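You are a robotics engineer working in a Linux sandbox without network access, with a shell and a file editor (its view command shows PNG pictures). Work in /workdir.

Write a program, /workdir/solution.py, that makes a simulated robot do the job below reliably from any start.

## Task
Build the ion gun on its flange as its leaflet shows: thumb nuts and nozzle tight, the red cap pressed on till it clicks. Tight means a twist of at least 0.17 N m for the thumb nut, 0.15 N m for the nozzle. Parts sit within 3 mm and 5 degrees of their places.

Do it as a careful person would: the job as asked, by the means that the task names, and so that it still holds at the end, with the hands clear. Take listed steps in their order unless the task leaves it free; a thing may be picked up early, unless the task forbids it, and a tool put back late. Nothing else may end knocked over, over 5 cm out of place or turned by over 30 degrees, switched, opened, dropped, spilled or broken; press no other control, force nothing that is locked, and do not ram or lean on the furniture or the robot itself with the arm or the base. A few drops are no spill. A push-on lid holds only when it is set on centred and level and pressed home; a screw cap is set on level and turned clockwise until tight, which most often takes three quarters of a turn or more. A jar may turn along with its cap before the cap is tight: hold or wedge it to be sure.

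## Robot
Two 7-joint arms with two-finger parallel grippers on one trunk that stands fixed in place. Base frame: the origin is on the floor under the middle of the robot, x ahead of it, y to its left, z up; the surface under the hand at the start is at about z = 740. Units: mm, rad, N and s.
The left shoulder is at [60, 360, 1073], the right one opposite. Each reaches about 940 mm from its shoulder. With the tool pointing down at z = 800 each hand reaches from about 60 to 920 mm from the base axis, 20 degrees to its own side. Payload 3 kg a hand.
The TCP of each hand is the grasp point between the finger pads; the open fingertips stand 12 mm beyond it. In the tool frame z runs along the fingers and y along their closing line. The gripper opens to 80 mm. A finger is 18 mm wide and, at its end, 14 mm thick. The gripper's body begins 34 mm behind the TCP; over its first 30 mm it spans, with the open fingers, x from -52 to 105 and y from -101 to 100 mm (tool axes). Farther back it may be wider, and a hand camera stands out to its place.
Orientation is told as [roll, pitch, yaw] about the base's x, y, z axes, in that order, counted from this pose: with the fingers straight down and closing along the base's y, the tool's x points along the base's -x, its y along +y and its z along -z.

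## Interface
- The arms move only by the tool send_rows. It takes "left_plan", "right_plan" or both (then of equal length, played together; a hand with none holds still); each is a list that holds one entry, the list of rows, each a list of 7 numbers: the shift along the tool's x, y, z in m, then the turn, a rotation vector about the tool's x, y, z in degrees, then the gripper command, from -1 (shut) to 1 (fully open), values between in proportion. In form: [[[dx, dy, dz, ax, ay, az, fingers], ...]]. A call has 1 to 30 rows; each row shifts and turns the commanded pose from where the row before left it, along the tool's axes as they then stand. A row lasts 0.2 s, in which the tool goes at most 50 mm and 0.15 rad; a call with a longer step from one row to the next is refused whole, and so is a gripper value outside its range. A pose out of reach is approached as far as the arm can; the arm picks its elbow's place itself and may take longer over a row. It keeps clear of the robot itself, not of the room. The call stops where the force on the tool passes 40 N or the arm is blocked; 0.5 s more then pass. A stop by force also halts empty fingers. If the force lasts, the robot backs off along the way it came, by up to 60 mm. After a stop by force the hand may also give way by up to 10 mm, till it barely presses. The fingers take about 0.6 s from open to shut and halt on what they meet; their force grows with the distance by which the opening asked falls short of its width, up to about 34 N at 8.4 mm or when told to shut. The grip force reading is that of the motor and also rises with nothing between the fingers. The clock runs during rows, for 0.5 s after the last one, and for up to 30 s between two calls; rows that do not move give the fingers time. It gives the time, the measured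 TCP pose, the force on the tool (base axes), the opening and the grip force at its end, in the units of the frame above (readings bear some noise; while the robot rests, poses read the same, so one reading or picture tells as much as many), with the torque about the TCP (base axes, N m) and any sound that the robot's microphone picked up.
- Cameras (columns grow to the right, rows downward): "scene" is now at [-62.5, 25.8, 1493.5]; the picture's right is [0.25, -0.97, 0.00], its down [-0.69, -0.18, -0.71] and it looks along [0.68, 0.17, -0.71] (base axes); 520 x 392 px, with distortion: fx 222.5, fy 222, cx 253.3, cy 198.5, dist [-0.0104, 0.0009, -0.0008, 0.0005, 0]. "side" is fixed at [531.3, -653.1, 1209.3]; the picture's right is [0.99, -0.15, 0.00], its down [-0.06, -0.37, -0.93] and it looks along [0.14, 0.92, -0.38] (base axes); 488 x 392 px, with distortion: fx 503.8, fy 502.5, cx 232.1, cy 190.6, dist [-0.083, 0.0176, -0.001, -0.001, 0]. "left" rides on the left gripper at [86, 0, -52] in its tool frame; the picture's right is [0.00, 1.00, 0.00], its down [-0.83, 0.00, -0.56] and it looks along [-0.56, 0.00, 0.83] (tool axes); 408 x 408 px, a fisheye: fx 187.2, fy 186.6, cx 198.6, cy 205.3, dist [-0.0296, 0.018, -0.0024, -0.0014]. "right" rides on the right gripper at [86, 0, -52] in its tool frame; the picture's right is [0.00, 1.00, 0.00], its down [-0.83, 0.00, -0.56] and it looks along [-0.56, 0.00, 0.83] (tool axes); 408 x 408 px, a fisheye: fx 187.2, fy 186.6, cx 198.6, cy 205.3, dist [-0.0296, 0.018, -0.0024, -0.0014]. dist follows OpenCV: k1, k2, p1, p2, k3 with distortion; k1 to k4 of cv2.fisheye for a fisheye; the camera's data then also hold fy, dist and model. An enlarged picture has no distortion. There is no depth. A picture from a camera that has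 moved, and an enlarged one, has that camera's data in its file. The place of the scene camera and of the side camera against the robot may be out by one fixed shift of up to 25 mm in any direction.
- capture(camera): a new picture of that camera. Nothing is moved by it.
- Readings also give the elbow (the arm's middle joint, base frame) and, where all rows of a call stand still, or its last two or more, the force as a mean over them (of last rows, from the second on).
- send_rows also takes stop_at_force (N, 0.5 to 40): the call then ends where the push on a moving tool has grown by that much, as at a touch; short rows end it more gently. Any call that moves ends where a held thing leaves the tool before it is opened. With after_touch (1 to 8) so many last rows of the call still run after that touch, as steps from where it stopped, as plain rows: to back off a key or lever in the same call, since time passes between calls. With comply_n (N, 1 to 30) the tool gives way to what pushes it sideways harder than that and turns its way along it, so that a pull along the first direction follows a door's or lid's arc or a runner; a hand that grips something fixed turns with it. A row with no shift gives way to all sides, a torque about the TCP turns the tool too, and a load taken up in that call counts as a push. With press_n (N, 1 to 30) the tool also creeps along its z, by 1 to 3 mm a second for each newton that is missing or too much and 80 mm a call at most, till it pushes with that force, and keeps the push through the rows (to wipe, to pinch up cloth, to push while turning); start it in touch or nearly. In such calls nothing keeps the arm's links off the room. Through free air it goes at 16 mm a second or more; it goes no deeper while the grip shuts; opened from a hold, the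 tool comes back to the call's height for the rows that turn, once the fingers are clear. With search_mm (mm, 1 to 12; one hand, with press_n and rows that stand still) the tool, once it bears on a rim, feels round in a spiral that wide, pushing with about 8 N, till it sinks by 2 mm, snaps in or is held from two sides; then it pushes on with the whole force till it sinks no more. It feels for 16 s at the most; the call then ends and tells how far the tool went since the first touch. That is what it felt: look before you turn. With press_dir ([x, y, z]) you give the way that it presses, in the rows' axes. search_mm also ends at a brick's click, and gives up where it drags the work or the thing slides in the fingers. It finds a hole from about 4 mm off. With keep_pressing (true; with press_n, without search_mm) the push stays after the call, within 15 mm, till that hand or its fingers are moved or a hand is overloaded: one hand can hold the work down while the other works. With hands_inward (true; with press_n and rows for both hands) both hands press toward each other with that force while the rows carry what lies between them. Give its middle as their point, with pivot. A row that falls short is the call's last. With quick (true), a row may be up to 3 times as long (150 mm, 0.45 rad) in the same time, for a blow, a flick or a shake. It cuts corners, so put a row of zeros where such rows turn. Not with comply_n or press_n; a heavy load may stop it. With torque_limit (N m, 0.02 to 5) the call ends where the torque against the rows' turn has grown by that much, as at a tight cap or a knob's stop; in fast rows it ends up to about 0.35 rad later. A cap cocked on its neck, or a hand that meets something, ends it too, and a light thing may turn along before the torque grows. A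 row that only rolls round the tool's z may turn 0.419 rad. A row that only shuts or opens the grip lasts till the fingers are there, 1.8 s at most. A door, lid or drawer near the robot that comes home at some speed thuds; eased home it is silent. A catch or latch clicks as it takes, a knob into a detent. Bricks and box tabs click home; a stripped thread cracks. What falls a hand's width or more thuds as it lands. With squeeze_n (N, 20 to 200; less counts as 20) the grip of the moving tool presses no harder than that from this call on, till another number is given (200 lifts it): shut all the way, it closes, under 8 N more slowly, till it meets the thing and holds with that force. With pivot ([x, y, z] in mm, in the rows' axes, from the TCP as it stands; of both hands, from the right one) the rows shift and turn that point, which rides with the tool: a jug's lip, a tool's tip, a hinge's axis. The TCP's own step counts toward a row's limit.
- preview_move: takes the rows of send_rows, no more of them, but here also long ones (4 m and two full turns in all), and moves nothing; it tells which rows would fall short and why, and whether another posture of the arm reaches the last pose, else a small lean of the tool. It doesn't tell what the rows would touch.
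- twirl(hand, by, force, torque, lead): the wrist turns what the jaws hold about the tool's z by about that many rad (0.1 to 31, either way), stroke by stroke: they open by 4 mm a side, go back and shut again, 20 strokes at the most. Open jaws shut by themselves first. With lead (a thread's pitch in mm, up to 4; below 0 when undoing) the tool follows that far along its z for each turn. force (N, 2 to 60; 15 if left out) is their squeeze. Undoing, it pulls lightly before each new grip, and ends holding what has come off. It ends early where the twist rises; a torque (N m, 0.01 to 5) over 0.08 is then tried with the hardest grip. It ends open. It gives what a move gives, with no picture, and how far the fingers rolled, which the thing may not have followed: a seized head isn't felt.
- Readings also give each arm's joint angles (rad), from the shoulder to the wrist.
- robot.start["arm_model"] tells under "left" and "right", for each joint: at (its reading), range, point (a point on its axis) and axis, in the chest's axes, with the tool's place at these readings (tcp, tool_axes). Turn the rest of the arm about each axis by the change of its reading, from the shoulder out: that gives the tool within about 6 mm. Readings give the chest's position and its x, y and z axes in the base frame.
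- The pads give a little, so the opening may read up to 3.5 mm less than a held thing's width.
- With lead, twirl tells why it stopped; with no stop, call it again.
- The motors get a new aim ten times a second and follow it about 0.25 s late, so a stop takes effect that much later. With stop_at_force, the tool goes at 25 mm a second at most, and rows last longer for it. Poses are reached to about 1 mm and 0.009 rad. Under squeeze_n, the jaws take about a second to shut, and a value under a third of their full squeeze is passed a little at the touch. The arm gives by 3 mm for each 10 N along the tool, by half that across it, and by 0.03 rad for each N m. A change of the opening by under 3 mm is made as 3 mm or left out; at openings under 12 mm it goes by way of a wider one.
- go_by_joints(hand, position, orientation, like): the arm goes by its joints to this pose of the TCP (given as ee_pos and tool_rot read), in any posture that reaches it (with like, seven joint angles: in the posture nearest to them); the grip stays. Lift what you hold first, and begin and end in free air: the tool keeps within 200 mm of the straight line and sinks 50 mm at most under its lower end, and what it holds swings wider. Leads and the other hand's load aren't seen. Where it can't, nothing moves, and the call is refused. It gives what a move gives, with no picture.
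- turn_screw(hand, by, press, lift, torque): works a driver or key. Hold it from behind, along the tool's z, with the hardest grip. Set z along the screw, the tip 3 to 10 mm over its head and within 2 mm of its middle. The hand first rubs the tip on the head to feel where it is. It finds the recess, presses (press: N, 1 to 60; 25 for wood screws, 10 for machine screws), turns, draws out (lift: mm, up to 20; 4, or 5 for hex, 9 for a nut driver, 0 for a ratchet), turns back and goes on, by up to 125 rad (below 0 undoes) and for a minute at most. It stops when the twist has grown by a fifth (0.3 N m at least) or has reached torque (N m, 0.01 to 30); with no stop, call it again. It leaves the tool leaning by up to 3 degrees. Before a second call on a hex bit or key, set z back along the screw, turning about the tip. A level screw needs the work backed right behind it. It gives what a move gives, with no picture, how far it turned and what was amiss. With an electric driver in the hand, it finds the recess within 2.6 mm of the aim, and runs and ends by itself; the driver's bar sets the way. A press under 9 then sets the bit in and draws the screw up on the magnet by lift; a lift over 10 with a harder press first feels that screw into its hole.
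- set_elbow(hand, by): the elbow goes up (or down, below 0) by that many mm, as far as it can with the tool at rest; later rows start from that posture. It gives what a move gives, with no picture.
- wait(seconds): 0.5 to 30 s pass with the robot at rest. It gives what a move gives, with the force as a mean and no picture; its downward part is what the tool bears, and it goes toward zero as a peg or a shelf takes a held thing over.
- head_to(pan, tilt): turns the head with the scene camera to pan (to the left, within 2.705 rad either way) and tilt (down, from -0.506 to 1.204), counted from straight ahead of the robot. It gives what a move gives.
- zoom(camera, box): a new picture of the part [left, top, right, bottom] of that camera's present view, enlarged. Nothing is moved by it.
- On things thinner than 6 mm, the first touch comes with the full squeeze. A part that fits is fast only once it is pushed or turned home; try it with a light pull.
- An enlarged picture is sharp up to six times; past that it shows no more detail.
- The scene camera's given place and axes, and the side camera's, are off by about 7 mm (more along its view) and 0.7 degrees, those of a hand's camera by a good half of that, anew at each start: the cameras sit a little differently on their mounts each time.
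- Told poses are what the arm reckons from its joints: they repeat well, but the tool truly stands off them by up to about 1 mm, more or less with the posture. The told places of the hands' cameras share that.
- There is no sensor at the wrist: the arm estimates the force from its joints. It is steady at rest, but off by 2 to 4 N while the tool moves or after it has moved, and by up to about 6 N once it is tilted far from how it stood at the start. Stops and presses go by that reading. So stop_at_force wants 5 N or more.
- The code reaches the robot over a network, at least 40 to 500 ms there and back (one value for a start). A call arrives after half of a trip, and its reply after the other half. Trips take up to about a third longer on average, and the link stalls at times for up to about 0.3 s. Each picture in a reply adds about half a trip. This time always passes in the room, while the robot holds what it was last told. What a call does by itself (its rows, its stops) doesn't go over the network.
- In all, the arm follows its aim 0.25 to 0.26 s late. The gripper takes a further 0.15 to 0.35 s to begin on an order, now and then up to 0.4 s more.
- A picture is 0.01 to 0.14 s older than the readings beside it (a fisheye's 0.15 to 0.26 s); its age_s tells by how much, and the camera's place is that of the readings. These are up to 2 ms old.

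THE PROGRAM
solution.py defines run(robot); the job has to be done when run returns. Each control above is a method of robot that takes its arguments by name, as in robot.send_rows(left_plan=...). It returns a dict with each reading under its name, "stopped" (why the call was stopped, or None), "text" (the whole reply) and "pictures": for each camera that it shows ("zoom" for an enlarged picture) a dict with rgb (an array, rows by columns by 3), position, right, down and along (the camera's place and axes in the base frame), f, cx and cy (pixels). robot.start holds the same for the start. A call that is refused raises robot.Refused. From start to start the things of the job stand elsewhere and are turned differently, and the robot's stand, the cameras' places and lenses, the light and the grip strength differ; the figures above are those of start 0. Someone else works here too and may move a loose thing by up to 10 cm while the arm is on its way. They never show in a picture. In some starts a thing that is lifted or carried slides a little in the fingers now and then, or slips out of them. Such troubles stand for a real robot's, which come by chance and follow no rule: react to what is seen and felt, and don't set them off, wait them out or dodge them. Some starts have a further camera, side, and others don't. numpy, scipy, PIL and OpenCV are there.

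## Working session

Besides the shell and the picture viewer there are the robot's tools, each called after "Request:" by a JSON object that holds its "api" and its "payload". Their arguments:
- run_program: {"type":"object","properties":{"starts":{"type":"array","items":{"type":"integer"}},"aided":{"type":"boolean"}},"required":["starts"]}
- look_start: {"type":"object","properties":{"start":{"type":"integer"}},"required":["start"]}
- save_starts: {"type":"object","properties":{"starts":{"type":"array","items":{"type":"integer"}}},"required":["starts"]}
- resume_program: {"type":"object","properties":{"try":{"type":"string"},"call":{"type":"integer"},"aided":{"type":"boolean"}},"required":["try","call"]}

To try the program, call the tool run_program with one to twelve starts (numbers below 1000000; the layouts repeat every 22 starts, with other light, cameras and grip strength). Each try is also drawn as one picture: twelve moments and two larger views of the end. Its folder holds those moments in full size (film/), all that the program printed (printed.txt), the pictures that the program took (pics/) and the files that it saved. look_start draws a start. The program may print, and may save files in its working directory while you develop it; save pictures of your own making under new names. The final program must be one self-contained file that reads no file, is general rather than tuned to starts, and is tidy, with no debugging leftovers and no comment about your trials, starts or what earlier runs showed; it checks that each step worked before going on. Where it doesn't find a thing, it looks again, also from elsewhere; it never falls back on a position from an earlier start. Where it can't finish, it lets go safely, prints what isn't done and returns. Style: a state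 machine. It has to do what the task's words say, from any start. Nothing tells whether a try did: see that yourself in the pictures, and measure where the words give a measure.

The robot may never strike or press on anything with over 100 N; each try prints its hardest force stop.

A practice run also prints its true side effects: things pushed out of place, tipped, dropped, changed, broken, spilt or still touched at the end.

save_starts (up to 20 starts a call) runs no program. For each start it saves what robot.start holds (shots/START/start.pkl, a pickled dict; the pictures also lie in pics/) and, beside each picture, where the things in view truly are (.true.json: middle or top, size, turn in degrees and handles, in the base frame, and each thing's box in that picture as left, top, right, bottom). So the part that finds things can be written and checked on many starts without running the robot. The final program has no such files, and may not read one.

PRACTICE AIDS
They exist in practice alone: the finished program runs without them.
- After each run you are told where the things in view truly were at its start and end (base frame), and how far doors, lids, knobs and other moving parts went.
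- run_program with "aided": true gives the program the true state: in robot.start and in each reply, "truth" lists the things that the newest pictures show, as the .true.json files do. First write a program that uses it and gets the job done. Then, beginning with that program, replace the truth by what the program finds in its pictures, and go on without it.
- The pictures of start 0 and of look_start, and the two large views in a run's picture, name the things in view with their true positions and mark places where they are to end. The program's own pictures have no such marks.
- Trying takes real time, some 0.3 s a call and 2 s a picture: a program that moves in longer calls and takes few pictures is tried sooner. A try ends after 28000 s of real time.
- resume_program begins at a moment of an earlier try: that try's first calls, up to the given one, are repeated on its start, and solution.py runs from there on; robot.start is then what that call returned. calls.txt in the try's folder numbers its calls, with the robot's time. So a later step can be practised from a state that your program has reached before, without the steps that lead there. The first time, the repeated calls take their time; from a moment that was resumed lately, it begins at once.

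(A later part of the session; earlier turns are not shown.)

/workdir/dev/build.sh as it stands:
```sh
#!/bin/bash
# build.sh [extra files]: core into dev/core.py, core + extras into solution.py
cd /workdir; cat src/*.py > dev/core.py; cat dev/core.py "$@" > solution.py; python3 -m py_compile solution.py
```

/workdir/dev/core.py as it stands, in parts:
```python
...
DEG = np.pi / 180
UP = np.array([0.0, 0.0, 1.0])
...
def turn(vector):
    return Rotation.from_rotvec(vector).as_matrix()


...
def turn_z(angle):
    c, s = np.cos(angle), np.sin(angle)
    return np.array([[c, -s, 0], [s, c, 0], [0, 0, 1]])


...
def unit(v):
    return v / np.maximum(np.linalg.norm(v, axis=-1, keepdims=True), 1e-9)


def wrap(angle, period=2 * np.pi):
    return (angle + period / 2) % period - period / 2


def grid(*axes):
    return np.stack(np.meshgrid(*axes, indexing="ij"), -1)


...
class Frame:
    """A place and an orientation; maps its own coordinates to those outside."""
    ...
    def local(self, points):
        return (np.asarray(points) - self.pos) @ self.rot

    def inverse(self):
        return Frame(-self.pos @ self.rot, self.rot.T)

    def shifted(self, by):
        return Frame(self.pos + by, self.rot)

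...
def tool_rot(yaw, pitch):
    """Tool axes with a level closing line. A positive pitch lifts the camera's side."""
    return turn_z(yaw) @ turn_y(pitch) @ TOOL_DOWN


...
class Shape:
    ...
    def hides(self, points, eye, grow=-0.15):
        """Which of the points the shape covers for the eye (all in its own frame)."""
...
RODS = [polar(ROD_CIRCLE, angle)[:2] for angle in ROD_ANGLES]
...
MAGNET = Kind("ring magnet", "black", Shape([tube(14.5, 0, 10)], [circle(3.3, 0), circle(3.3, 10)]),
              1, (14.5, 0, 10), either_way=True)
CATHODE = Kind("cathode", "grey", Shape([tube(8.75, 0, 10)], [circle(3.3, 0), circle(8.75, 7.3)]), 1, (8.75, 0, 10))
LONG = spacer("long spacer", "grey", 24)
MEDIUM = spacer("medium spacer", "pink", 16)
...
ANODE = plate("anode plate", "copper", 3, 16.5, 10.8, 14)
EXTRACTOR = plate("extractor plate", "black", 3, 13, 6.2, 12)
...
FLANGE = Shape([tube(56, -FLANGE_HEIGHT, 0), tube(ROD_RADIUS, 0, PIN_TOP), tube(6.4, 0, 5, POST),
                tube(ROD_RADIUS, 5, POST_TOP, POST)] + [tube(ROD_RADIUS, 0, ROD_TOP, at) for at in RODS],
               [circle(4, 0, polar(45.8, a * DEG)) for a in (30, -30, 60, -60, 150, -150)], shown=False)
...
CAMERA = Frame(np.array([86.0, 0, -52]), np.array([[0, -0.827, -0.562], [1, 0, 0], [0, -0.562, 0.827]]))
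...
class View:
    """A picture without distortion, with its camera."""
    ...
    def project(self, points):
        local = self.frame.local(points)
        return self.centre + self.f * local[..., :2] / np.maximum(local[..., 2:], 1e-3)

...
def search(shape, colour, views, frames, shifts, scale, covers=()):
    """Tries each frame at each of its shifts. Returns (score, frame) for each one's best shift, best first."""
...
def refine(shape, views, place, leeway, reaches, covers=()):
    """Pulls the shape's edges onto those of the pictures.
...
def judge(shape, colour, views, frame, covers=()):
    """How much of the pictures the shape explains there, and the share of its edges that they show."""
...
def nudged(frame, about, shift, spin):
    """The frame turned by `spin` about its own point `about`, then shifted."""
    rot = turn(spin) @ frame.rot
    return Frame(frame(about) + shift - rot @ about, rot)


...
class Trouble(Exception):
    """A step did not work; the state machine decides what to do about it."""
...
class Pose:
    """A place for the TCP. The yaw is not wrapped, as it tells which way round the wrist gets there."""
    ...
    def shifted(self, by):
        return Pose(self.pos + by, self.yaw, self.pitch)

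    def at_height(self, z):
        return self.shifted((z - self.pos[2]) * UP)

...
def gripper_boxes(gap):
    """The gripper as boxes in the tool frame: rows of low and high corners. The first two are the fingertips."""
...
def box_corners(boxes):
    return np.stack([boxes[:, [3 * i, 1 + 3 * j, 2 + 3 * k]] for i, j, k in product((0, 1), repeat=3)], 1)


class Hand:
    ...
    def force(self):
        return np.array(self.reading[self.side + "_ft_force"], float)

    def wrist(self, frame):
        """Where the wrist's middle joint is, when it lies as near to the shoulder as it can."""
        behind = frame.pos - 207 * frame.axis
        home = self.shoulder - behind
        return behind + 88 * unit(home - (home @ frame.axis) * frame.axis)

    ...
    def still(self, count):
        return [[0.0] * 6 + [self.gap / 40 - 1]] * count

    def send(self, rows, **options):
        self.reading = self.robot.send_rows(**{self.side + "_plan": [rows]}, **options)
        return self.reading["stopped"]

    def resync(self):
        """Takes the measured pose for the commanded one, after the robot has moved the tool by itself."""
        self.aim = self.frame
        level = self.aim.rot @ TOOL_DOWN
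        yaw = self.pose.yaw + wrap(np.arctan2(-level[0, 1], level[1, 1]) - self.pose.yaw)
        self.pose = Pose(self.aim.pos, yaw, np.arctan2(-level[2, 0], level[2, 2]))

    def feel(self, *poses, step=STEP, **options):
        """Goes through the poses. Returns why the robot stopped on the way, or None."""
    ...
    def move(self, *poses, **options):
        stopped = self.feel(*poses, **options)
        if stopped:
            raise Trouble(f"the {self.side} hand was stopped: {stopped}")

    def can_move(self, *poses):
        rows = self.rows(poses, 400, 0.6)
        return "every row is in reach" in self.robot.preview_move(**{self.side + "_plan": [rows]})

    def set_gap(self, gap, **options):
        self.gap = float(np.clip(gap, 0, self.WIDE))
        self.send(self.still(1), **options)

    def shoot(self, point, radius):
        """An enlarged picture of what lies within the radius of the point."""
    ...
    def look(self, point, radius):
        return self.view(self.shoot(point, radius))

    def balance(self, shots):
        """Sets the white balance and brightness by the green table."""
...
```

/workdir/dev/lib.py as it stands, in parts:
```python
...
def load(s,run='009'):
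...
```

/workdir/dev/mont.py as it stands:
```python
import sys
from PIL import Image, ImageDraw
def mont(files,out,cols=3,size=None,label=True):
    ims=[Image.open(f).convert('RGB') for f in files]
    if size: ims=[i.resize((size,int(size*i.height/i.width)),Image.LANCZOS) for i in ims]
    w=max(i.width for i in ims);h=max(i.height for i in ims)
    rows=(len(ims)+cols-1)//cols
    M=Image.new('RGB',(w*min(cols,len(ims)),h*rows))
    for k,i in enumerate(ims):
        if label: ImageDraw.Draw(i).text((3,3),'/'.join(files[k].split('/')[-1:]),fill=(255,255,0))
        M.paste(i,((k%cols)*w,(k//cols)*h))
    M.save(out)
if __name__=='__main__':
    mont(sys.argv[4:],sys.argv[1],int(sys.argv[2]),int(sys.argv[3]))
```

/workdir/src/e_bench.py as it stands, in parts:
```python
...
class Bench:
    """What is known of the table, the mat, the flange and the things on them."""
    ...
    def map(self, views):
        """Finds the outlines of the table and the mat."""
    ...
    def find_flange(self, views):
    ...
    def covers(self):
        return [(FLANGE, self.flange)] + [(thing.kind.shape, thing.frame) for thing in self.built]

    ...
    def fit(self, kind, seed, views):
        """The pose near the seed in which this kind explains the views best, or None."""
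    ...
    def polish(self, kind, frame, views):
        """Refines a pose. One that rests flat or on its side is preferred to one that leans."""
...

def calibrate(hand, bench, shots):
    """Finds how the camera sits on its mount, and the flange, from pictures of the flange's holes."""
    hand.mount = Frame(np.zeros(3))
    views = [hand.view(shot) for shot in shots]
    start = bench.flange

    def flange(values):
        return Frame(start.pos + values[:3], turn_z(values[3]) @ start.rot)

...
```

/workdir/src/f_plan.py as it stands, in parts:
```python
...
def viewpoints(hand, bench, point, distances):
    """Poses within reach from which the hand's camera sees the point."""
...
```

```bash
cd /workdir && cat >> src/f_plan.py <<'EOF'


def telling_viewpoints(hand, bench, count):
    """The viewpoints of the flange that together tell most about how the camera sits on its mount."""
    poses = viewpoints(hand, bench, bench.flange.pos, (190, 250, 330))
    marks, slopes = FLANGE.points[::16], []
    for pose in poses:
        view = View(np.zeros((1, 1)), pose.frame @ CAMERA, 1000, (0, 0))
        moved = [view.project(misplaced(bench.flange, step, view)(marks)) for step in np.diag(MOUNT_LEEWAY) * 1e-3]
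        slope = (np.array(moved) - view.project(bench.flange(marks))).reshape(len(moved), -1) * 1e3
        slopes.append(slope @ slope.T)
    chosen, known = [], np.eye(len(MOUNT_LEEWAY))
    while poses and len(chosen) < count:
        best = np.argmax([np.linalg.slogdet(known + slope)[1] for slope in slopes])
        pose, slope = poses.pop(best), slopes.pop(best)
        if hand.can_move(pose):
            chosen.append(pose)
            known = known + slope
    return sorted(chosen, key=lambda pose: -pose.yaw * hand.outward)


def spread_viewpoints(hand, bench, point, count, distance=175):
    """Viewpoints that see the point past the gun from well apart, with little turning of the wrist."""
    poses = [pose for pose in viewpoints(hand, bench, point, (distance, 1.35 * distance))
             if not any(shape.hides(frame.local(point[None]), frame.local(pose.frame(CAMERA.pos)), 8)[0]
                        for shape, frame in bench.covers() if np.linalg.norm(frame.pos - point) > shape.size + 8)]
    chosen, yaw = [], hand.pose.yaw

    def merit(pose):
        ray = point - pose.frame(CAMERA.pos)
        apart = min((np.linalg.norm(unit(ray) - unit(point - other.frame(CAMERA.pos))) for other in chosen), default=0)
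        return (min(apart, 0.7) - 0.12 * abs(pose.yaw - yaw) - 0.2 * abs(pose.pitch) - np.linalg.norm(ray) / 400
                - 0.5 * abs(unit(ray)[2] + 0.82))
    while poses and len(chosen) < count:
        pose = poses.pop(np.argmax([merit(pose) for pose in poses]))
        if hand.can_move(pose):
            chosen.append(pose)
            yaw = pose.yaw
    return chosen
EOF
python3 - <<'EOF'
import re
p='/workdir/src/e_bench.py'; s=open(p).read()
i=s.index('def calibrate(')
s=s[:i]+'''MOUNT_LEEWAY = np.array([20, 20, 10, 0.2, 6, 6, 6, 0.02, 0.02, 0.02])


def corrections(flange, values):
    """The flange and the camera's mount that ten values stand for."""
    return Frame(flange.pos + values[:3], turn_z(values[3]) @ flange.rot), Frame(values[4:7], turn(values[7:]))


def misplaced(flange, values, view):
    """Where the flange seems to be to a view that lacks the correction of its mount."""
    flange, mount = corrections(flange, values)
    return view.frame @ mount.inverse() @ view.frame.inverse() @ flange


def calibrate(hand, bench, shots):
    """Finds how the camera sits on its mount, and the flange, from pictures of the flange's holes."""
    hand.mount = Frame(np.zeros(3))
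    start, marks = bench.flange, FLANGE.points[::8]
    offsets = np.arange(-14, 14.1, 0.7)
    frames = [Frame(start.pos, turn_z(yaw * DEG) @ start.rot) for yaw in (-3, 0, 3)]
    views, sightings = [], []
    for view in map(hand.view, shots):
        _, rough = search(FLANGE, None, [view], frames, grid(offsets, offsets, [0.0]).reshape(-1, 3), 1.0)[0]

        def free(values, _=None):
            return nudged(rough, np.zeros(3), values[:3], values[3:])
        seen = free(refine(FLANGE, [view], free, [5, 5, 5, 0.01, 0.01, 0.05], (2.5, 2, 1.2, 0.8)))
        if judge(FLANGE, None, [view], seen)[1] > 0.5:
            views.append(view)
            sightings.append(view.project(seen(marks)))
    if len(views) < 4:
        raise Trouble(f"the {hand.side} camera did not see the flange well")

    def misses(values):
        return np.concatenate([(view.project(misplaced(start, values, view)(marks)) - uv).ravel()
                               for view, uv in zip(views, sightings)] + [values / MOUNT_LEEWAY])
    first = least_squares(misses, 0 * MOUNT_LEEWAY, x_scale=MOUNT_LEEWAY, loss="soft_l1").x
    values = first + refine(FLANGE, views, lambda more, view: misplaced(start, first + more, view), MOUNT_LEEWAY,
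                            (1.2, 0.8, 0.6))
    if np.median([judge(FLANGE, None, [view], misplaced(start, values, view))[1] for view in views]) < 0.5:
        raise Trouble(f"the {hand.side} camera's pictures of the flange do not agree")
    hand.flange, hand.mount = corrections(start, values)
'''
open(p,'w').write(s)
EOF
cat > dev/hk_dev.py <<'EOF'


import pickle,io,os,sys,base64,zlib
np.set_printoptions(precision=2,suppress=True,linewidth=170)
class Counting:
    def __init__(s,robot,n=0): s._r=robot; s.n=n; s.start=robot.start; s.Refused=robot.Refused; s.log=[]; s.tag=''
    def __getattr__(s,name):
        f=getattr(s._r,name)
        def g(*a,**k):
            s.n+=1; r=f(*a,**k)
            if name=='zoom': s.log.append((s.n,s.tag,k['camera'],r['pictures']['zoom']))
            return r
        return g
_CL={k:v for k,v in list(globals().items()) if isinstance(v,(type,Kind,Shape)) and getattr(v,'__module__',None)==Frame.__module__}
class _P(pickle.Pickler):
    def persistent_id(s,o):
        if isinstance(o,Counting): return 'robot'
        for k,v in _CL.items():
            if o is v: return k
class _U(pickle.Unpickler):
    def persistent_load(s,k): return s.robot if k=='robot' else _CL[k]
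def dumps(o): f=io.BytesIO(); _P(f).dump(o); return f.getvalue()
def loads(b,robot=None): u=_U(io.BytesIO(b)); u.robot=robot; return u.load()
def checkpoint(robot,name,state):
    print(f'== {robot.n} {name}'); open(f'ck_{robot.n}.pkl','wb').write(dumps((robot.n,name,state)))
def show(h,tag=''):
    r=h.reading; print(f"  {tag} t={r.get('clock',0):.0f} pos {h.frame.pos} F {h.force.round(1)} T {np.array(r[h.side+'_ft_torque'])} w {h.width:.1f} g {r[h.side+'_gripper_force']:.0f} stop {r.get('stopped')}", [k+':'+str(v) for k,v in r.items() if 'sound' in k or 'heard' in k])
EOF
cat > dev/hk_exp.py <<'EOF'

RESUME=None
SAFE=915.
def park(h): return Pose(np.array([480,480.*h.outward,1050]))
def setup(robot):
    L,Rr=Hand(robot,'left'),Hand(robot,'right'); b=Bench(); S={'left':[],'right':[]}
    Rr.move(park(Rr))
    for h,ys in((L,(160,320,480,640)),(Rr,(-480,-320,-160,0))):
        for y in ys:
            h.move(Pose(np.array([630.,y,1020]),0,0.1))
            S[h.side]+=[h.shoot(np.array([625,y,750.]),125),h.shoot(np.array([790,y,750.]),165)]
        h.balance(S[h.side]); h.move(park(h))
    views=[h.view(s) for h in(L,Rr) for s in S[h.side]]
    b.map(views); b.find_flange(views); print(b.flange.pos,b.flange.heading)
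    for h in(Rr,L):
        C=[]
        for p in telling_viewpoints(h,b,8):
            h.move(p); C.append(h.shoot(b.flange.pos,70)); print(p.pos.round(),round(p.yaw/DEG),p.pitch,end='; ')
        h.move(park(h))
        calibrate(h,b,C); print('\n',h.mount.pos,Rotation.from_matrix(h.mount.rot).as_rotvec(degrees=True),h.flange.pos,h.flange.heading/DEG)
    b.flange=L.flange
    return dict(L=L,R=Rr,b=b,step=0)
def find(h,b,kind,near):
    near=np.array(near,float); V=[]
    for p in spread_viewpoints(h,b,near,3):
        h.move(p); V.append(h.look(near,max(40,kind.shape.size+20)))
    t=b.fit(kind,near,V); t=b.polish(kind,t.frame,V); print('  found',kind.name,t.frame.pos,t.frame.tilt/DEG,t.match)
    return t,V
def level(h,b,t,V):
    f0=Frame(t.frame.pos,turn_z(t.frame.heading) if t.kind.plate else np.eye(3))
    pl=lambda v,_=None: nudged(f0,np.zeros(3),v[:3],[0,0,v[3]])
    f=pl(refine(t.kind.shape,V,pl,[2,2,2,0.1],(1.2,.8,.6))); print('  level',f.pos,f.heading/DEG); return f
def tcp_for(base,yaw,pitch,tip,dx=0):
    R=tool_rot(yaw,pitch); low=(box_corners(gripper_boxes(20)[:2]).reshape(-1,3)@R.T)[:,2].min()
    return Pose(base+[0,0,tip-low]-np.r_[(R@[dx,0,7 if abs(pitch)<.3 else 3])[:2],0],yaw,pitch)
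def pick(h,b,kind,near,yaw,pitch,tip,dx=0):
    t,V=find(h,b,kind,near); f=level(h,b,t,V)
    if kind.plate: yaw=yaw+wrap(f.heading-yaw,120*DEG)
    p=tcp_for(f.pos,yaw,pitch,tip,dx); h.gap=2*kind.grip[0]+9
    h.move(p.at_height(SAFE)); h.move(p.shifted(25*UP)); h.move(p,step=8); show(h,'at grip')
    h.set_gap(0); show(h,'shut'); held=h.frame.inverse()@f
    h.move(p.shifted(20*UP),step=10); h.move(p.at_height(SAFE)); show(h,'lifted')
    h.look(h.frame(held(kind.shape.middle)),kind.shape.size+4)
    return held
def seat_pose(b,held,at,z,yaw,pitch):
    R=tool_rot(yaw,pitch); return Pose(b.flange(np.r_[at,z])-R@held.pos,yaw,pitch)
def insert(h,b,held,at,entry,low,yaw,pitch,off=(0,0,0),radius=20):
    p=lambda z:seat_pose(b,held,at,z,yaw,pitch).shifted(np.array(off,float))
    h.move(p(entry+5).at_height(max(SAFE,p(entry+15).pos[2]))); h.move(p(entry+4),step=15); show(h,'hover'); h.look(b.flange(np.r_[at,entry]),radius)
    st=h.feel(p(low),step=4,stop_at_force=8); show(h,'down'); print('  bottom at',b.flange.local(h.frame(held.pos)),'wanted',low); 
    if st: print(h.reading['text'][:600])
    h.look(b.flange(np.r_[at,low+5]),radius); return st
def release(h,b,w):
    h.set_gap(w+7); show(h,'open'); h.move(h.pose.shifted(15*UP),step=8); h.move(h.pose.at_height(SAFE)); h.look(b.flange.pos+20*UP,60)
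def s_magnet(h,b):
    held=pick(h,b,MAGNET,(565,434,757),-np.pi/2,-8*DEG,3)
    insert(h,b,held,(0,0),16.2,8,b.flange.heading-np.pi,-8*DEG); release(h,b,29)
def s_cathode(h,b):
    held=pick(h,b,CATHODE,(641,311,757),0,-8*DEG,3)
    insert(h,b,held,(0,0),16.2,10,b.flange.heading-np.pi,-8*DEG); release(h,b,17.5)
def s_long(near,k,off):
    def f(h,b):
        held=pick(h,b,LONG,near,0,0,14)
        insert(h,b,held,RODS[k],70,13,b.flange.heading+(0,-60*DEG,60*DEG)[k],0,off); release(h,b,13.3)
    return f
STEPS=[s_magnet,s_cathode,s_long((561,364,764),0,(0,0,0)),s_long((652,85,764),1,(0,0,0))]
#MORE
def run(robot):
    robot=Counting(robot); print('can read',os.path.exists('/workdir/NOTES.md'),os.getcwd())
    if RESUME: robot.n,_,S=loads(RESUME,robot)
    else: S=setup(robot)
    while S['step']<len(STEPS):
        checkpoint(robot,str(S['step']),S); STEPS[S['step']](S['L'],S['b']); S['step']+=1
    checkpoint(robot,'end',S)
EOF
dev/build.sh dev/hk_dev.py dev/hk_exp.py
```

```text
(no output)
```

Request:
{"api": "run_program", "payload": {"starts": [0]}}

```text
start 0: the program ran to its end; ended at 244 s after 177 calls; force stops 0; side effects: none; picture: runs/010_start0/film.png
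truly, at the start (base frame, mm): ring magnet middle [565.0, 434.0, 757.0], turned -24.0 degrees; cathode middle [641.0, 311.0, 757.0], turned 114.0 degrees; long spacer middle [652.0, 85.0, 764.0], turned 168.0 degrees; long spacer middle [561.0, 364.0, 764.0], turned 175.0 degrees; long spacer middle [778.0, 68.0, 764.0], turned 18.0 degrees; anode plate middle [660.0, 426.0, 759.0], turned 10.0 degrees; medium spacer middle [686.0, 351.0, 760.0], turned -69.0 degrees; medium spacer middle [604.0, 306.0, 760.0], turned 40.0 degrees; medium spacer middle [808.0, 74.0, 760.0], turned 153.0 degrees; extractor plate middle [767.0, 478.0, 758.0], turned -90.0 degrees; short spacer middle [661.0, -33.0, 758.0], turned 157.0 degrees; short spacer middle [583.0, 51.0, 758.0], turned -89.0 degrees; short spacer middle [868.0, -6.0, 746.0], turned 57.0 degrees; front plate middle [762.0, 358.0, 758.0], turned -90.0 degrees; aperture insert middle [577.0, 487.0, 759.0], turned -175.0 degrees; thumb nut middle [660.0, -85.0, 750.0], turned -66.0 degrees
truly, at the end (base frame, mm): ring magnet middle [694.0, 233.0, 775.0], turned -113.0 degrees; cathode middle [693.0, 233.0, 785.0], turned -65.0 degrees; long spacer middle [674.0, 265.0, 782.0], turned 117.0 degrees; long spacer middle [731.0, 233.0, 782.0], turned 172.0 degrees; long spacer middle [778.0, 68.0, 764.0], turned 18.0 degrees; anode plate middle [660.0, 426.0, 759.0], turned 10.0 degrees; medium spacer middle [686.0, 351.0, 760.0], turned -69.0 degrees; medium spacer middle [604.0, 306.0, 760.0], turned 40.0 degrees; medium spacer middle [808.0, 74.0, 760.0], turned 153.0 degrees; extractor plate middle [767.0, 478.0, 758.0], turned -90.0 degrees; short spacer middle [661.0, -33.0, 758.0], turned 157.0 degrees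; short spacer middle [583.0, 51.0, 758.0], turned -89.0 degrees; short spacer middle [868.0, -6.0, 746.0], turned 57.0 degrees; front plate middle [762.0, 358.0, 758.0], turned -90.0 degrees; aperture insert middle [577.0, 487.0, 759.0], turned -175.0 degrees; thumb nut middle [660.0, -85.0, 750.0], turned -66.0 degrees
.75] wanted 10
  open t=168 pos [693.9 232.7 795.7] F [-0.3  0.6  1.7] T [-0.12 -0.08  0.38] w 24.0 g 0 stop None []
== 127 2
  found long spacer [560.48 363.81 751.56] 0.9418123435445105 0.9027875733220981
  level [560.68 364.01 751.54] -0.02086133318481293
  at grip t=190 pos [560.7 364.2 778. ] F [-0.7 -0.1  2. ] T [ 0.23 -0.2   0.31] w 24.0 g 0 stop None []
  shut t=192 pos [560.7 364.3 777.9] F [-0.7  0.   2. ] T [ 0.21 -0.19  0.31] w 12.3 g 34 stop None []
  lifted t=195 pos [560.5 363.9 914.9] F [-1.2  0.7  0.6] T [-0.09 -0.19  0.04] w 12.3 g 34 stop None []
  hover t=199 pos [731.3 233.3 870.5] F [-0.2 -0.2  2.8] T [-0.05 -0.13  0.38] w 12.3 g 33 stop None []
  down t=204 pos [730.9 233.5 809.8] F [-0.7  0.3  0.1] T [ 0.01 -0.29  0.37] w 12.3 g 34 stop None []
  bottom at [37.64  0.12 13.31] wanted 13
  open t=206 pos [730.9 233.4 809.9] F [-1.1  0.6  0.5] T [ 0.   -0.3   0.38] w 20.4 g 0 stop None []
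== 152 3
  found long spacer [652.04  85.64 751.42] 0.703238826619276 0.9219421569219084
  level [651.85  85.7  751.4 ] -0.020753252536794435
  at grip t=227 pos [652.2  85.9 777.7] F [-1.   0.6  2.6] T [-0.11 -0.2   0.29] w 23.4 g 0 stop None []
  shut t=228 pos [652.2  86.  777.7] F [-1.1  0.5  2.8] T [-0.1  -0.2   0.28] w 12.9 g 34 stop None []
  lifted t=232 pos [651.7  85.4 915.2] F [-1.3 -0.7  0.3] T [ 0.06 -0.27  0.15] w 12.3 g 34 stop None []
  hover t=237 pos [675.  264.6 870.6] F [-0.4 -0.2  0.5] T [-0.03  0.08  0.28] w 12.3 g 34 stop None []
  down t=239 pos [675.1 265.1 866.8] F [-0.5  0.6  0.9] T [-0.1   0.06  0.18] w 12.3 g 34 stop stopped in row 3 (left hand): the force on the tool changed by as much as was asked; the commanded pose now lies on the row's line, as far along as the tool got []
  bottom at [-18.4   32.58  70.37] wanted 13
clock: 238.6
left_ee_pos: [675.1, 265.1, 866.8]
left_tool_rot: [0.0, 0.0, -1.044]
left_ft_force: [-0.5, 0.6, 0.9]
left_ft_torque: [-0.1, 0.06, 0.18]
left_width: 12.3
left_gripper_force: 33.6
left_joint angles: [-0.661, 0.74, 0.895, 1.895, -0.752, 0.881, -0.426]
left_elbow: [298.0, 464.0, 1271.0]
right_ee_pos: [188.9, -68.4, 948.1]
right_tool_rot: [0.557, 0.29, -0.004]
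right_ft_force: [-0.5, 1.1, -2.2]
right_ft_torque: [0.06, -0.08, 0.15]
right_width: 80.1
right_gripper_force: 0.0
right_joint angles: [0.063, -1.042, 1.002, 3.033, 1.567, 1.337, 0.033]
right_elbow: [-193.9, -306.1, 1271.0]
left j
  open t=240 pos [675.1 265.1 866.8] F [-0.4  0.5  0.8] T [-0.09  0.05  0.17] w 20.4 g 0 stop None []
== 177 end
```

```bash
cd /workdir && head -c 3800 runs/010_start0/printed.txt; ls runs/010_start0 runs/010_start0/pics | head -90 | tr '\n' ' '
```

```text
can read True /workdir/runs/010_start0
[694. 232. 770.] 0.0
[652. 232. 886.] 0 -0.45; [570. 199. 967.] 15 0.05; [702. 237. 928.] 30 -0.45; [701. 239. 928.] 45 -0.45; [ 694.  175. 1051.] 90 -0.45; [694. 190. 886.] 90 -0.45; [584. 262. 879.] 165 0.3; [580. 232. 879.] 180 0.3; 
 [-3.53 -1.36 -2.18] [-0.24  0.24  0.29] [693.27 231.43 772.39] 0.15370739233269376
[ 769.  361. 1014.] 60 0.3; [793. 289. 879.] 30 0.3; [703. 234. 928.] 15 -0.45; [653. 232. 920.] 0 0.3; [686. 227. 928.] -150 -0.45; [730. 253. 920.] -150 0.3; [580. 232. 879.] -180 0.3; [685. 232. 928.] -180 -0.45; 
 [-1.7  -1.63 -0.51] [-0.1   0.44 -0.  ] [693.3  232.81 770.13] 0.33703767821423264
== 77 0
  found ring magnet [564.62 434.29 751.72] 1.5428366915920668 0.7869903660444559
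  level [564.46 434.32 751.78] -0.06106775094762406
  at grip t=112 pos [565.  435.4 767.2] F [-0.6  0.5  0.9] T [-0.01 -0.14  0.18] w 38.1 g 0 stop None []
  shut t=114 pos [564.9 435.5 767.2] F [-0.5  0.5  0.7] T [ 0.01 -0.13  0.17] w 28.8 g 34 stop None []
  lifted t=117 pos [564.2 435.6 915. ] F [-0.7 -0.6  0.6] T [ 0.13 -0.08  0.18] w 28.8 g 34 stop None []
  hover t=124 pos [694.6 232.2 805.7] F [-0.4 -0.1  0.8] T [ 0.14 -0.01  0.26] w 28.8 g 34 stop None []
  down t=126 pos [694.7 232.3 793.8] F [-0.1  1.   0.3] T [-0.03  0.08  0.3 ] w 28.8 g 34 stop None []
  bottom at [ 0.26 -0.02  8.25] wanted 8
  open t=129 pos [694.8 232.3 794. ] F [-0.1  0.9  0.9] T [0.   0.08 0.3 ] w 35.7 g 0 stop None []
== 102 1
  found cathode [640.35 311.09 751.6 ] 2.488361206194525 0.8898123840846731
  level [640.78 311.34 751.68] -0.032583770245490896
  at grip t=151 pos [640.2 311.3 767.3] F [-0.9  2.   2.1] T [-0.18 -0.06  0.27] w 26.7 g 0 stop None []
  shut t=152 pos [640.2 311.3 767.4] F [-0.9  2.   2.1] T [-0.16 -0.06  0.27] w 17.1 g 34 stop None []
  lifted t=156 pos [639.4 310.6 915.2] F [-1.   0.5  0.4] T [-0.04 -0.17  0.16] w 17.1 g 34 stop None []
  hover t=164 pos [693.9 232.9 806. ] F [-0.8  0.1  1.9] T [ 0.07 -0.11  0.22] w 17.1 g 34 stop None []
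  down t=167 pos [693.8 232.7 795.6] F [-0.5  0.5  1.6] T [-0.1  -0.1   0.39] w 17.1 g 34 stop None []
  bottom at [-0.13 -0.15  9.75] wanted 10
  open t=168 pos [693.9 232.7 795.7] F [-0.3  0.6  1.7] T [-0.12 -0.08  0.38] w 24.0 g 0 stop None []
== 127 2
  found long spacer [560.48 363.81 751.56] 0.9418123435445105 0.9027875733220981
  level [560.68 364.01 751.54] -0.02086133318481293
  at grip t=190 pos [560.7 364.2 778. ] F [-0.7 -0.1  2. ] T [ 0.23 -0.2   0.31] w 24.0 g 0 stop None []
  shut t=192 pos [560.7 364.3 777.9] F [-0.7  0.   2. ] T [ 0.21 -0.19  0.31] w 12.3 g 34 stop None []
  lifted t=195 pos [560.5 363.9 914.9] F [-1.2  0.7  0.6] T [-0.09 -0.19  0.04] w 12.3 g 34 stop None []
  hover t=199 pos [731.3 233.3 870.5] F [-0.2 -0.2  2.8] T [-0.05 -0.13  0.38] w 12.3 g 33 stop None []
  down t=204 pos [730.9 233.5 809.8] F [-0.7  0.3  0.1] T [ 0.01 -0.29  0.37] w 12.3 g 34 stop None []
  bottom at [37.64  0.12 13.31] wanted 13
  open t=206 pos [730.9 233.4 809.9] F [-1.1  0.6  0.5] T [ 0.   -0.3   0.38] w 20.4 g 0 stop None []
== 152 3
  found long spacer [652.04  85.64 751.42] 0.703238826619276 0.9219421569219084
  level [651.85  85.7  751.4 ] -0.020753252536794435
  at grip t=227 pos [652.2  85.9 777.7] F [-1.   0.6  2.6] T [-0.11 -0.2   0.29] w 23.4 g 0 stop None []
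  shut t=228 pos [652.2  86.  777.7] F [-1.1  0.5  2.8] T [-0.1  -0.2   0.28] w 12.9 g 34 stop None []
  lifted t=232 pos [651.7  85.4 915.2] F [-1.3 -0.7  0.3] T [ 0.06 -0.27  0.15] w 12.3 g 34 stop None []
  hover t=237 pos [675.  264.6 870.6] F [-0.4 -0.2  0.5] T [-0.03  0.08  0.28] w 12.3 g 34 stop None []
  down t=239 pos [675.1 265.1 866.8] F [-0.5  0.6  0.9] T [-0.1   0.06  0.18] w 12.3 g 34 stop stopped in row 3 (left hand): the force on the tool changed by as much as waruns/010_start0: calls.txt ck_102.pkl ck_127.pkl ck_152.pkl ck_177.pkl ck_77.pkl film film.png pics printed.txt solution.py  runs/010_start0/pics: 000_left.json 000_left.png 000_right.json 000_right.png 000_scene.json 000_scene.png 000_side.json 000_side.png 004_zoom.json 004_zoom.png 005_zoom.json 005_zoom.png 007_zoom.json 007_zoom.png 008_zoom.json 008_zoom.png 011_zoom.json 011_zoom.png 012_zoom.json 012_zoom.png 014_zoom.json 014_zoom.png 015_zoom.json 015_zoom.png 019_zoom.json 019_zoom.png 020_zoom.json 020_zoom.png 022_zoom.json 022_zoom.png 024_zoom.json 024_zoom.png 026_zoom.json 026_zoom.png 027_zoom.json 027_zoom.png 030_zoom.json 030_zoom.png 031_zoom.json 031_zoom.png 044_zoom.json 044_zoom.png 046_zoom.json 046_zoom.png 049_zoom.json 049_zoom.png 051_zoom.json 051_zoom.png 053_zoom.json 053_zoom.png 056_zoom.json 056_zoom.png 058_zoom.json 058_zoom.png 061_zoom.json 061_zoom.png 073_zoom.json 073_zoom.png 076_zoom.json 076_zoom.png 078_zoom.json 078_zoom.png 081_zoom.json 081_zoom.png 084_zoom.json 084_zoom.png 086_zoom.json 086_zoom.png 089_zoom.json 089_zoom.png 091_zoom.json 091_zoom.png 098_zoom.json 098_zoom.png 101_zoom.json 101_zoom.png 
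```

View /workdir/runs/010_start0/film.png

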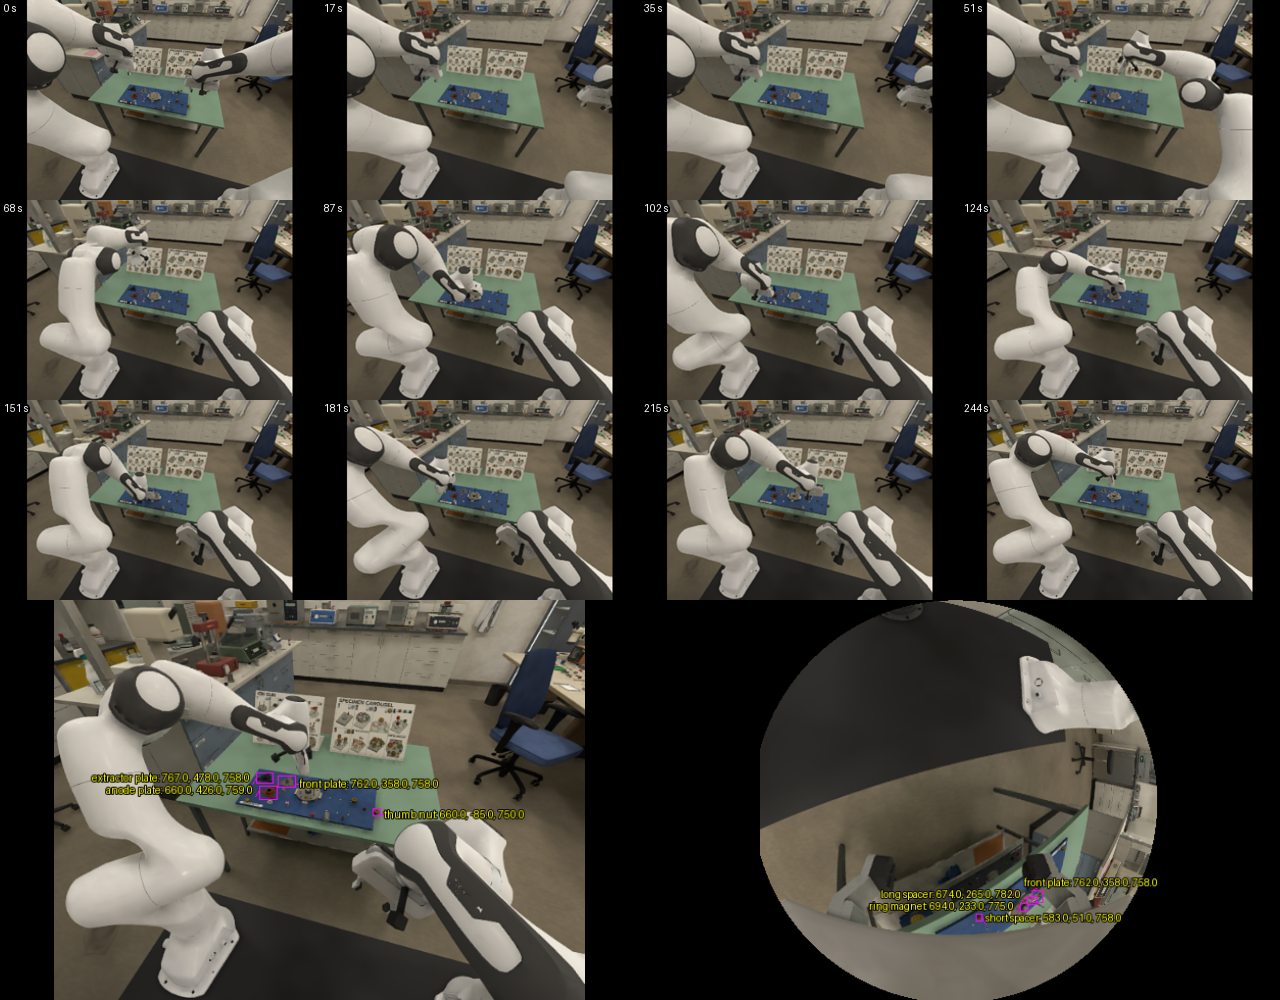

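```bash
cd /workdir && python3 - <<'EOF'
import pickle,json,glob,numpy as np
np.set_printoptions(precision=2,suppress=True)
s=pickle.load(open('shots/0/start.pkl','rb'))
for side in ('left','right'):
    m=s['arm_model'][side]
    for k,v in m.items():
        if isinstance(v,list) and isinstance(v[0],dict):
            for j in v: print(side,j)
        else: print(side,k,v)
for n in (44,46,49,51,53,56,58,61):
    d=json.load(open(f'runs/010_start0/pics/{n:03d}_zoom.json')); print(n,np.array(d['position']),np.array(d['along']))
EOF
ls runs/010_start0/pics | grep png | tail -28 | tr '\n' ' '; cd runs/010_start0/pics; python3 /workdir/dev/mont.py /tmp/m.png 4 300 $(ls *_zoom.png | tail -28 | awk 'NR%7>=4||NR%7==0')
```

```text
left at [-0.12828, -0.19565, 0.02845, 2.26875, 0.00628, 1.06867, -0.10297]
left range [[-2.86234, 2.86234], [-1.72788, 1.72788], [-2.86234, 2.86234], [0.10472, 3.03687], [-2.86234, 2.86234], [-0.57596, 3.12414], [-3.64774, 2.07694]]
left point [[60.0, 360.0, 0.0], [60.0, 360.0, 0.0], [-0.9, 352.1, 310.0], [79.6, 360.2, 326.0], [453.9, 398.5, 213.4], [453.9, 398.5, 213.4], [541.4, 407.6, 106.4]]
left axis [[0.0, 0.0, -1.0], [-0.128, 0.9918, 0.0], [0.1927, 0.0249, -0.9809], [-0.1003, 0.9949, 0.0055], [-0.8718, -0.0906, 0.4815], [-0.1033, 0.9947, 0.0001], [0.0002, 0.0, 1.0]]
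left slides [False, False, False, False, False, False, False]
left tcp [541.4, 407.6, 6.4]
left tool_axes [[-1.0, -0.0005, 0.0002], [-0.0005, 1.0, 0.0], [-0.0002, 0.0, -1.0]]
right at [0.3543, 0.13718, 0.10315, 2.09317, -0.01885, 0.91316, 0.4653]
right range [[-2.86234, 2.86234], [-1.72788, 1.72788], [-2.86234, 2.86234], [0.10472, 3.03687], [-2.86234, 2.86234], [-0.57596, 3.12414], [-3.64774, 2.07694]]
right point [[60.0, -360.0, 0.0], [60.0, -360.0, 0.0], [100.5, -345.0, 313.0], [173.8, -308.8, 301.8], [490.6, -150.6, 132.0], [490.6, -150.6, 132.0], [569.1, -111.0, 24.9]]
right axis [[0.0, 0.0, 1.0], [-0.3469, 0.9379, 0.0], [0.1283, 0.0474, 0.9906], [-0.4407, 0.8975, 0.0141], [0.7059, 0.3562, -0.6122], [-0.4511, 0.8925, -0.0009], [-0.0006, -0.0013, -1.0]]
right slides [False, False, False, False, False, False, False]
right tcp [569.1, -111.2, -75.1]
right tool_axes [[-1.0, -0.0027, 0.0006], [-0.0027, 1.0, -0.0013], [-0.0006, -0.0013, -1.0]]
44 [553.1 232.6 897.6] [ 0.87  0.   -0.5 ]
46 [ 490.3  176.4 1023.9] [ 0.5   0.14 -0.85]
49 [615.5 186.4 937.3] [ 0.75  0.44 -0.5 ]
51 [630.6 168.3 938.1] [ 0.61  0.61 -0.5 ]
53 [ 694.6   74.9 1060.1] [-0.    0.87 -0.5 ]
56 [694.4  90.3 896.3] [-0.    0.87 -0.5 ]
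58 [695.8 113.4 911.5] [-0.22  0.74 -0.64]
61 [684.8 108.4 910.2] [-0.3   0.71 -0.64]
098_zoom.png 101_zoom.png 103_zoom.png 112_zoom.png 116_zoom.png 118_zoom.png 123_zoom.png 128_zoom.png 130_zoom.png 133_zoom.png 141_zoom.png 145_zoom.png 147_zoom.png 152_zoom.png 157_zoom.png 159_zoom.png 162_zoom.png 170_zoom.png 173_zoom.png 176_zoom.png 180_zoom.png 185_zoom.png 188_zoom.png 190_zoom.png 198_zoom.png 201_zoom.png 203_zoom.png 208_zoom.png 
```

View /tmp/m.png

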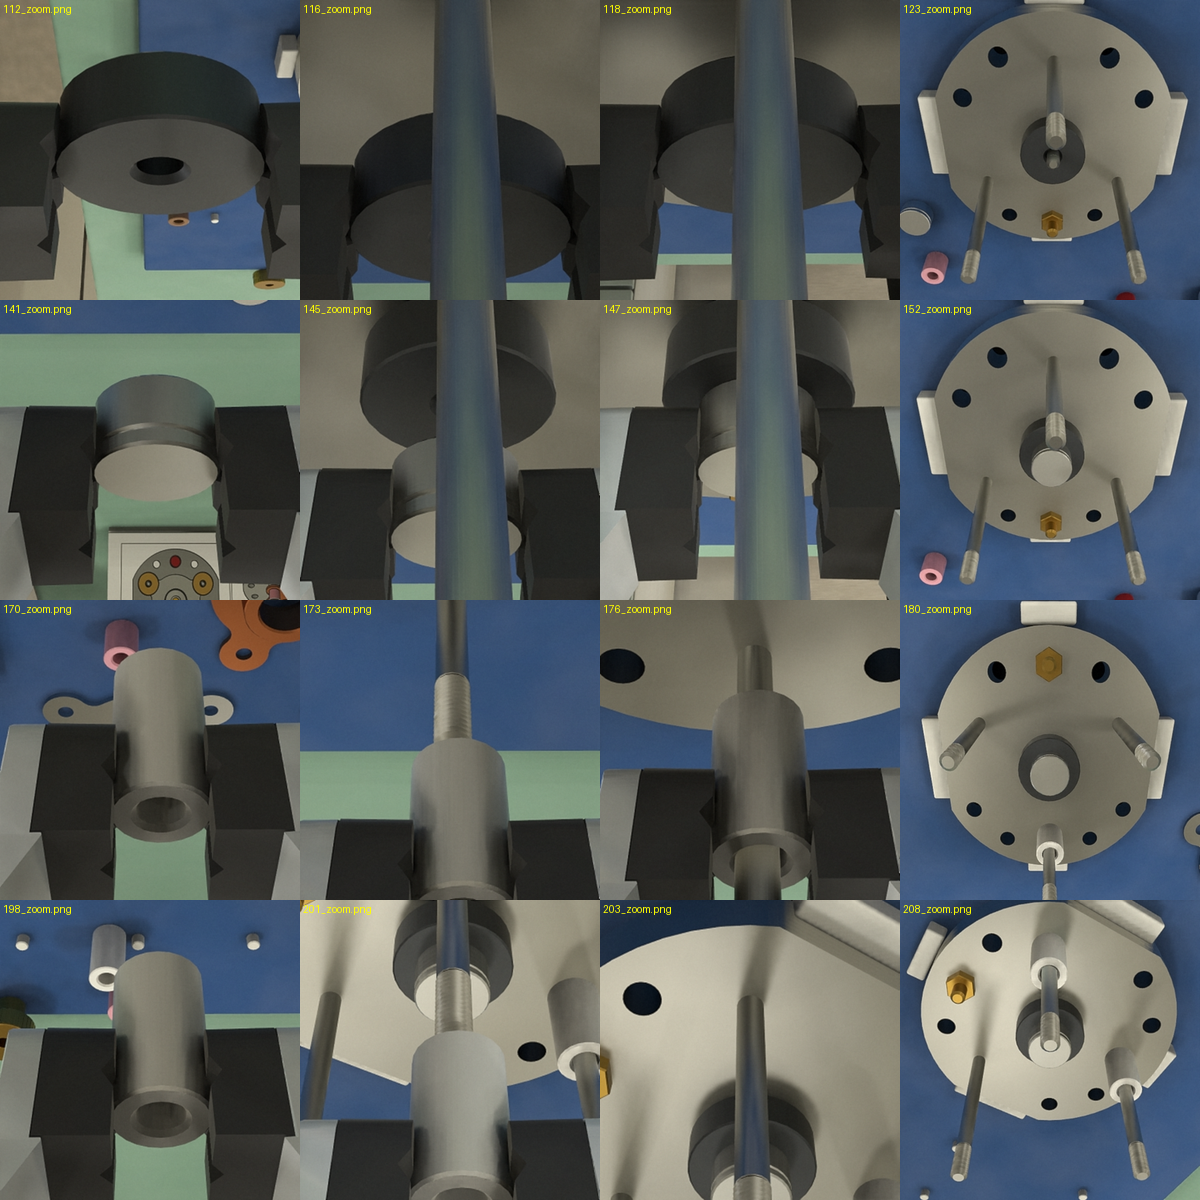

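```bash
cd /workdir && python3 - <<'EOF'
p='dev/hk_exp.py'; s=open(p).read()
s=s.replace("RESUME=None","RESUME=open('/workdir/runs/010_start0/ck_177.pkl','rb').read()")
s=s.replace("stop_at_force=8","stop_at_force=15").replace("print(h.reading['text'][:600])","print(st)")
s=s.replace("#MORE","""
def s_tol(h,b):
    held=pick(h,b,LONG,(778,68,764),0,0,14); yaw=b.flange.heading+60*DEG
    p=lambda z,o:seat_pose(b,held,RODS[2],z,yaw,0).shifted(np.array([*o,0.]))
    h.move(p(80,(0,0)).at_height(SAFE))
    for o in ((0,0),(.8,0),(-.8,0),(0,.8),(0,-.8),(1.3,0),(-1.3,0),(0,1.3),(0,-1.3),(2.5,0)):
        h.move(p(80,o),step=10); h.move(p(73,o),step=10); st=h.feel(p(62,o),step=4,stop_at_force=15); print(o,b.flange.local(h.frame(held.pos))-[*RODS[2],0],h.force,bool(st))
        if o[0]==2.5:
            h.send(h.still(5),press_n=10,search_mm=4); print(h.reading['text']); h.resync(); print(b.flange.local(h.frame(held.pos))-[*RODS[2],0]); h.look(h.frame.pos,30)
        else: h.move(h.pose.shifted(12*UP),step=10)
    h.feel(h.pose.at_height(p(13,(0,0)).pos[2]),step=4,stop_at_force=15); show(h); release(h,b,13.3)
def s_plate(kind,near,z,tip):
    def f(h,b):
        held=pick(h,b,kind,near,0,0,tip)
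        yaw=wrap(b.flange.heading-(Frame(np.zeros(3),tool_rot(0,0))@held).heading,120*DEG)
        insert(h,b,held,(0,0),70,z,yaw,0,radius=50); release(h,b,2*kind.grip[0])
    return f
def s_sp(kind,near,k,z,tip):
    def f(h,b):
        held=pick(h,b,kind,near,0,0,tip)
        insert(h,b,held,RODS[k],70,z,b.flange.heading+(0,-60*DEG,60*DEG)[k],0); release(h,b,13.3)
    return f
STEPS+=[s_tol,s_plate(ANODE,(652,424,759),24,5)]+[s_sp(MEDIUM,n,k,28,6) for k,n in enumerate(((686,351,760),(604,306,760),(808,74,760)))]
STEPS+=[s_plate(EXTRACTOR,(767,484,758),43,4.5)]
#MORE""")
open(p,'w').write(s)
EOF
dev/build.sh dev/hk_dev.py dev/hk_exp.py
```

```text
(no output)
```

Request:
{"api": "resume_program", "payload": {"try": "010_start0", "call": 177}}

```text
start 0: the program crashed; ended at 409 s after 100 calls; force stops 1, the hardest at 47 N; side effects: gun flange is still touched; picture: runs/011_start0/film.png
truly, at the start (base frame, mm): ring magnet middle [565.0, 434.0, 757.0], turned -24.0 degrees; cathode middle [641.0, 311.0, 757.0], turned 114.0 degrees; long spacer middle [652.0, 85.0, 764.0], turned 168.0 degrees; long spacer middle [561.0, 364.0, 764.0], turned 175.0 degrees; long spacer middle [778.0, 68.0, 764.0], turned 18.0 degrees; anode plate middle [660.0, 426.0, 759.0], turned 10.0 degrees; medium spacer middle [686.0, 351.0, 760.0], turned -69.0 degrees; medium spacer middle [604.0, 306.0, 760.0], turned 40.0 degrees; medium spacer middle [808.0, 74.0, 760.0], turned 153.0 degrees; extractor plate middle [767.0, 478.0, 758.0], turned -90.0 degrees; short spacer middle [661.0, -33.0, 758.0], turned 157.0 degrees; short spacer middle [583.0, 51.0, 758.0], turned -89.0 degrees; short spacer middle [868.0, -6.0, 746.0], turned 57.0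 degrees; front plate middle [762.0, 358.0, 758.0], turned -90.0 degrees; aperture insert middle [577.0, 487.0, 759.0], turned -175.0 degrees; thumb nut middle [660.0, -85.0, 750.0], turned -66.0 degrees
truly, at the end (base frame, mm): ring magnet middle [694.0, 232.0, 775.0], turned -114.0 degrees; cathode middle [695.0, 232.0, 785.0], turned -66.0 degrees; long spacer middle [675.0, 265.0, 782.0], turned 117.0 degrees; long spacer middle [732.0, 232.0, 782.0], turned 172.0 degrees; long spacer middle [719.0, 80.0, 764.0], turned 17.0 degrees; anode plate middle [689.0, 239.0, 800.0], turned 30.0 degrees; medium spacer middle [686.0, 351.0, 760.0], turned -69.0 degrees; medium spacer middle [604.0, 306.0, 760.0], turned 40.0 degrees; medium spacer middle [808.0, 74.0, 760.0], turned 153.0 degrees; extractor plate middle [767.0, 478.0, 758.0], turned -90.0 degrees; short spacer middle [661.0, -33.0, 758.0], turned 157.0 degrees; short spacer middle [583.0, 51.0, 758.0], turned -89.0 degrees; short spacer middle [868.0, -6.0, 746.0], turned 57.0 degrees; front plate middle [762.0, 358.0, 758.0], turned -90.0 degrees; aperture insert middle [577.0, 487.0, 759.0], turned -175.0 degrees; thumb nut middle [660.0, -85.0, 750.0], turned -66.0 degrees
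 position: [-0.3, 0.1, 1072.9]
chest axes: [[1.0, 0.0, 0.0002], [0.0, 1.0, 0.0], [-0.0002, 0.0, 1.0]]
head pan, tilt: [0.25, 0.785]
[ 2.96  2.37 56.63]
   t=350 pos [678.1 202.2 853.2] F [-1.7  3.1  3.3] T [-0.02 -0.21  0.04] w 0.0 g 24 stop stopped in row 3 (left hand): the force on the tool changed by as much as was asked; the commanded pose now lies on the row's line, as far along as the tool got []
  open t=351 pos [677.1 201.4 853. ] F [-0.7  0.4  0.7] T [-0.04 -0.19  0.1 ] w 20.1 g 0 stop None []
== 240 5
  found anode plate [661.67 416.86 751.52] 1.258711499713055 0.6585026132087493
  level [661.62 416.71 751.73] 99.8917214944388
  at grip t=372 pos [661.6 416.8 769.4] F [-0.6  0.   2.6] T [-0.03 -0.15  0.15] w 42.0 g 0 stop None []
  shut t=374 pos [661.7 416.8 769.5] F [ 0.  -0.3  2.9] T [-0.01 -0.09  0.17] w 32.4 g 34 stop None []
  lifted t=378 pos [661.3 416.2 915. ] F [-0.3  0.   0.2] T [ 0.04 -0.09 -0.03] w 32.4 g 34 stop None []
  hover t=382 pos [693.2 232.7 861.6] F [-1.4 -1.1  0.6] T [ 0.22 -0.07  0.28] w 32.4 g 35 stop None []
  down t=387 pos [693.9 233.2 812.7] F [-1.8  1.5 -0.3] T [-0.19 -0.29  0.16] w 32.4 g 34 stop None []
  bottom at [ 0.53  0.3  24.79] wanted 24
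  open t=389 pos [693.9 233.2 812.7] F [-1.8  1.5  0.4] T [-0.18 -0.3   0.16] w 40.5 g 0 stop None []
== 265 6
  found medium spacer [685.86 352.08 751.44] 1.8915997577290764 0.9312655512633694
  level [685.72 351.73 751.39] -0.014340884726622385
Traceback (most recent call last):
  File "solution.py", line 1070, in run
    checkpoint(robot,str(S['step']),S); STEPS[S['step']](S['L'],S['b']); S['step']+=1
                                        ~~~~~~~~~~~~~~~~^^^^^^^^^^^^^^^
  File "solution.py", line 1059, in f
    held=pick(h,b,kind,near,0,0,tip)
  File "solution.py", line 1013, in pick
    h.move(p.at_height(SAFE)); h.move(p.shifted(25*UP)); h.move(p,step=8); show(h,'at grip')
                                                         ~~~~~~^^^^^^^^^^
  File "solution.py", line 604, in move
    raise Trouble(f"the {self.side} hand was stopped: {stopped}")
<run_path>.Trouble: the left hand was stopped: stopped in row 4 (left hand): the force on the tool passed its limit at 47 N (the readings are from after the stop); the commanded pose is now the measured one
```

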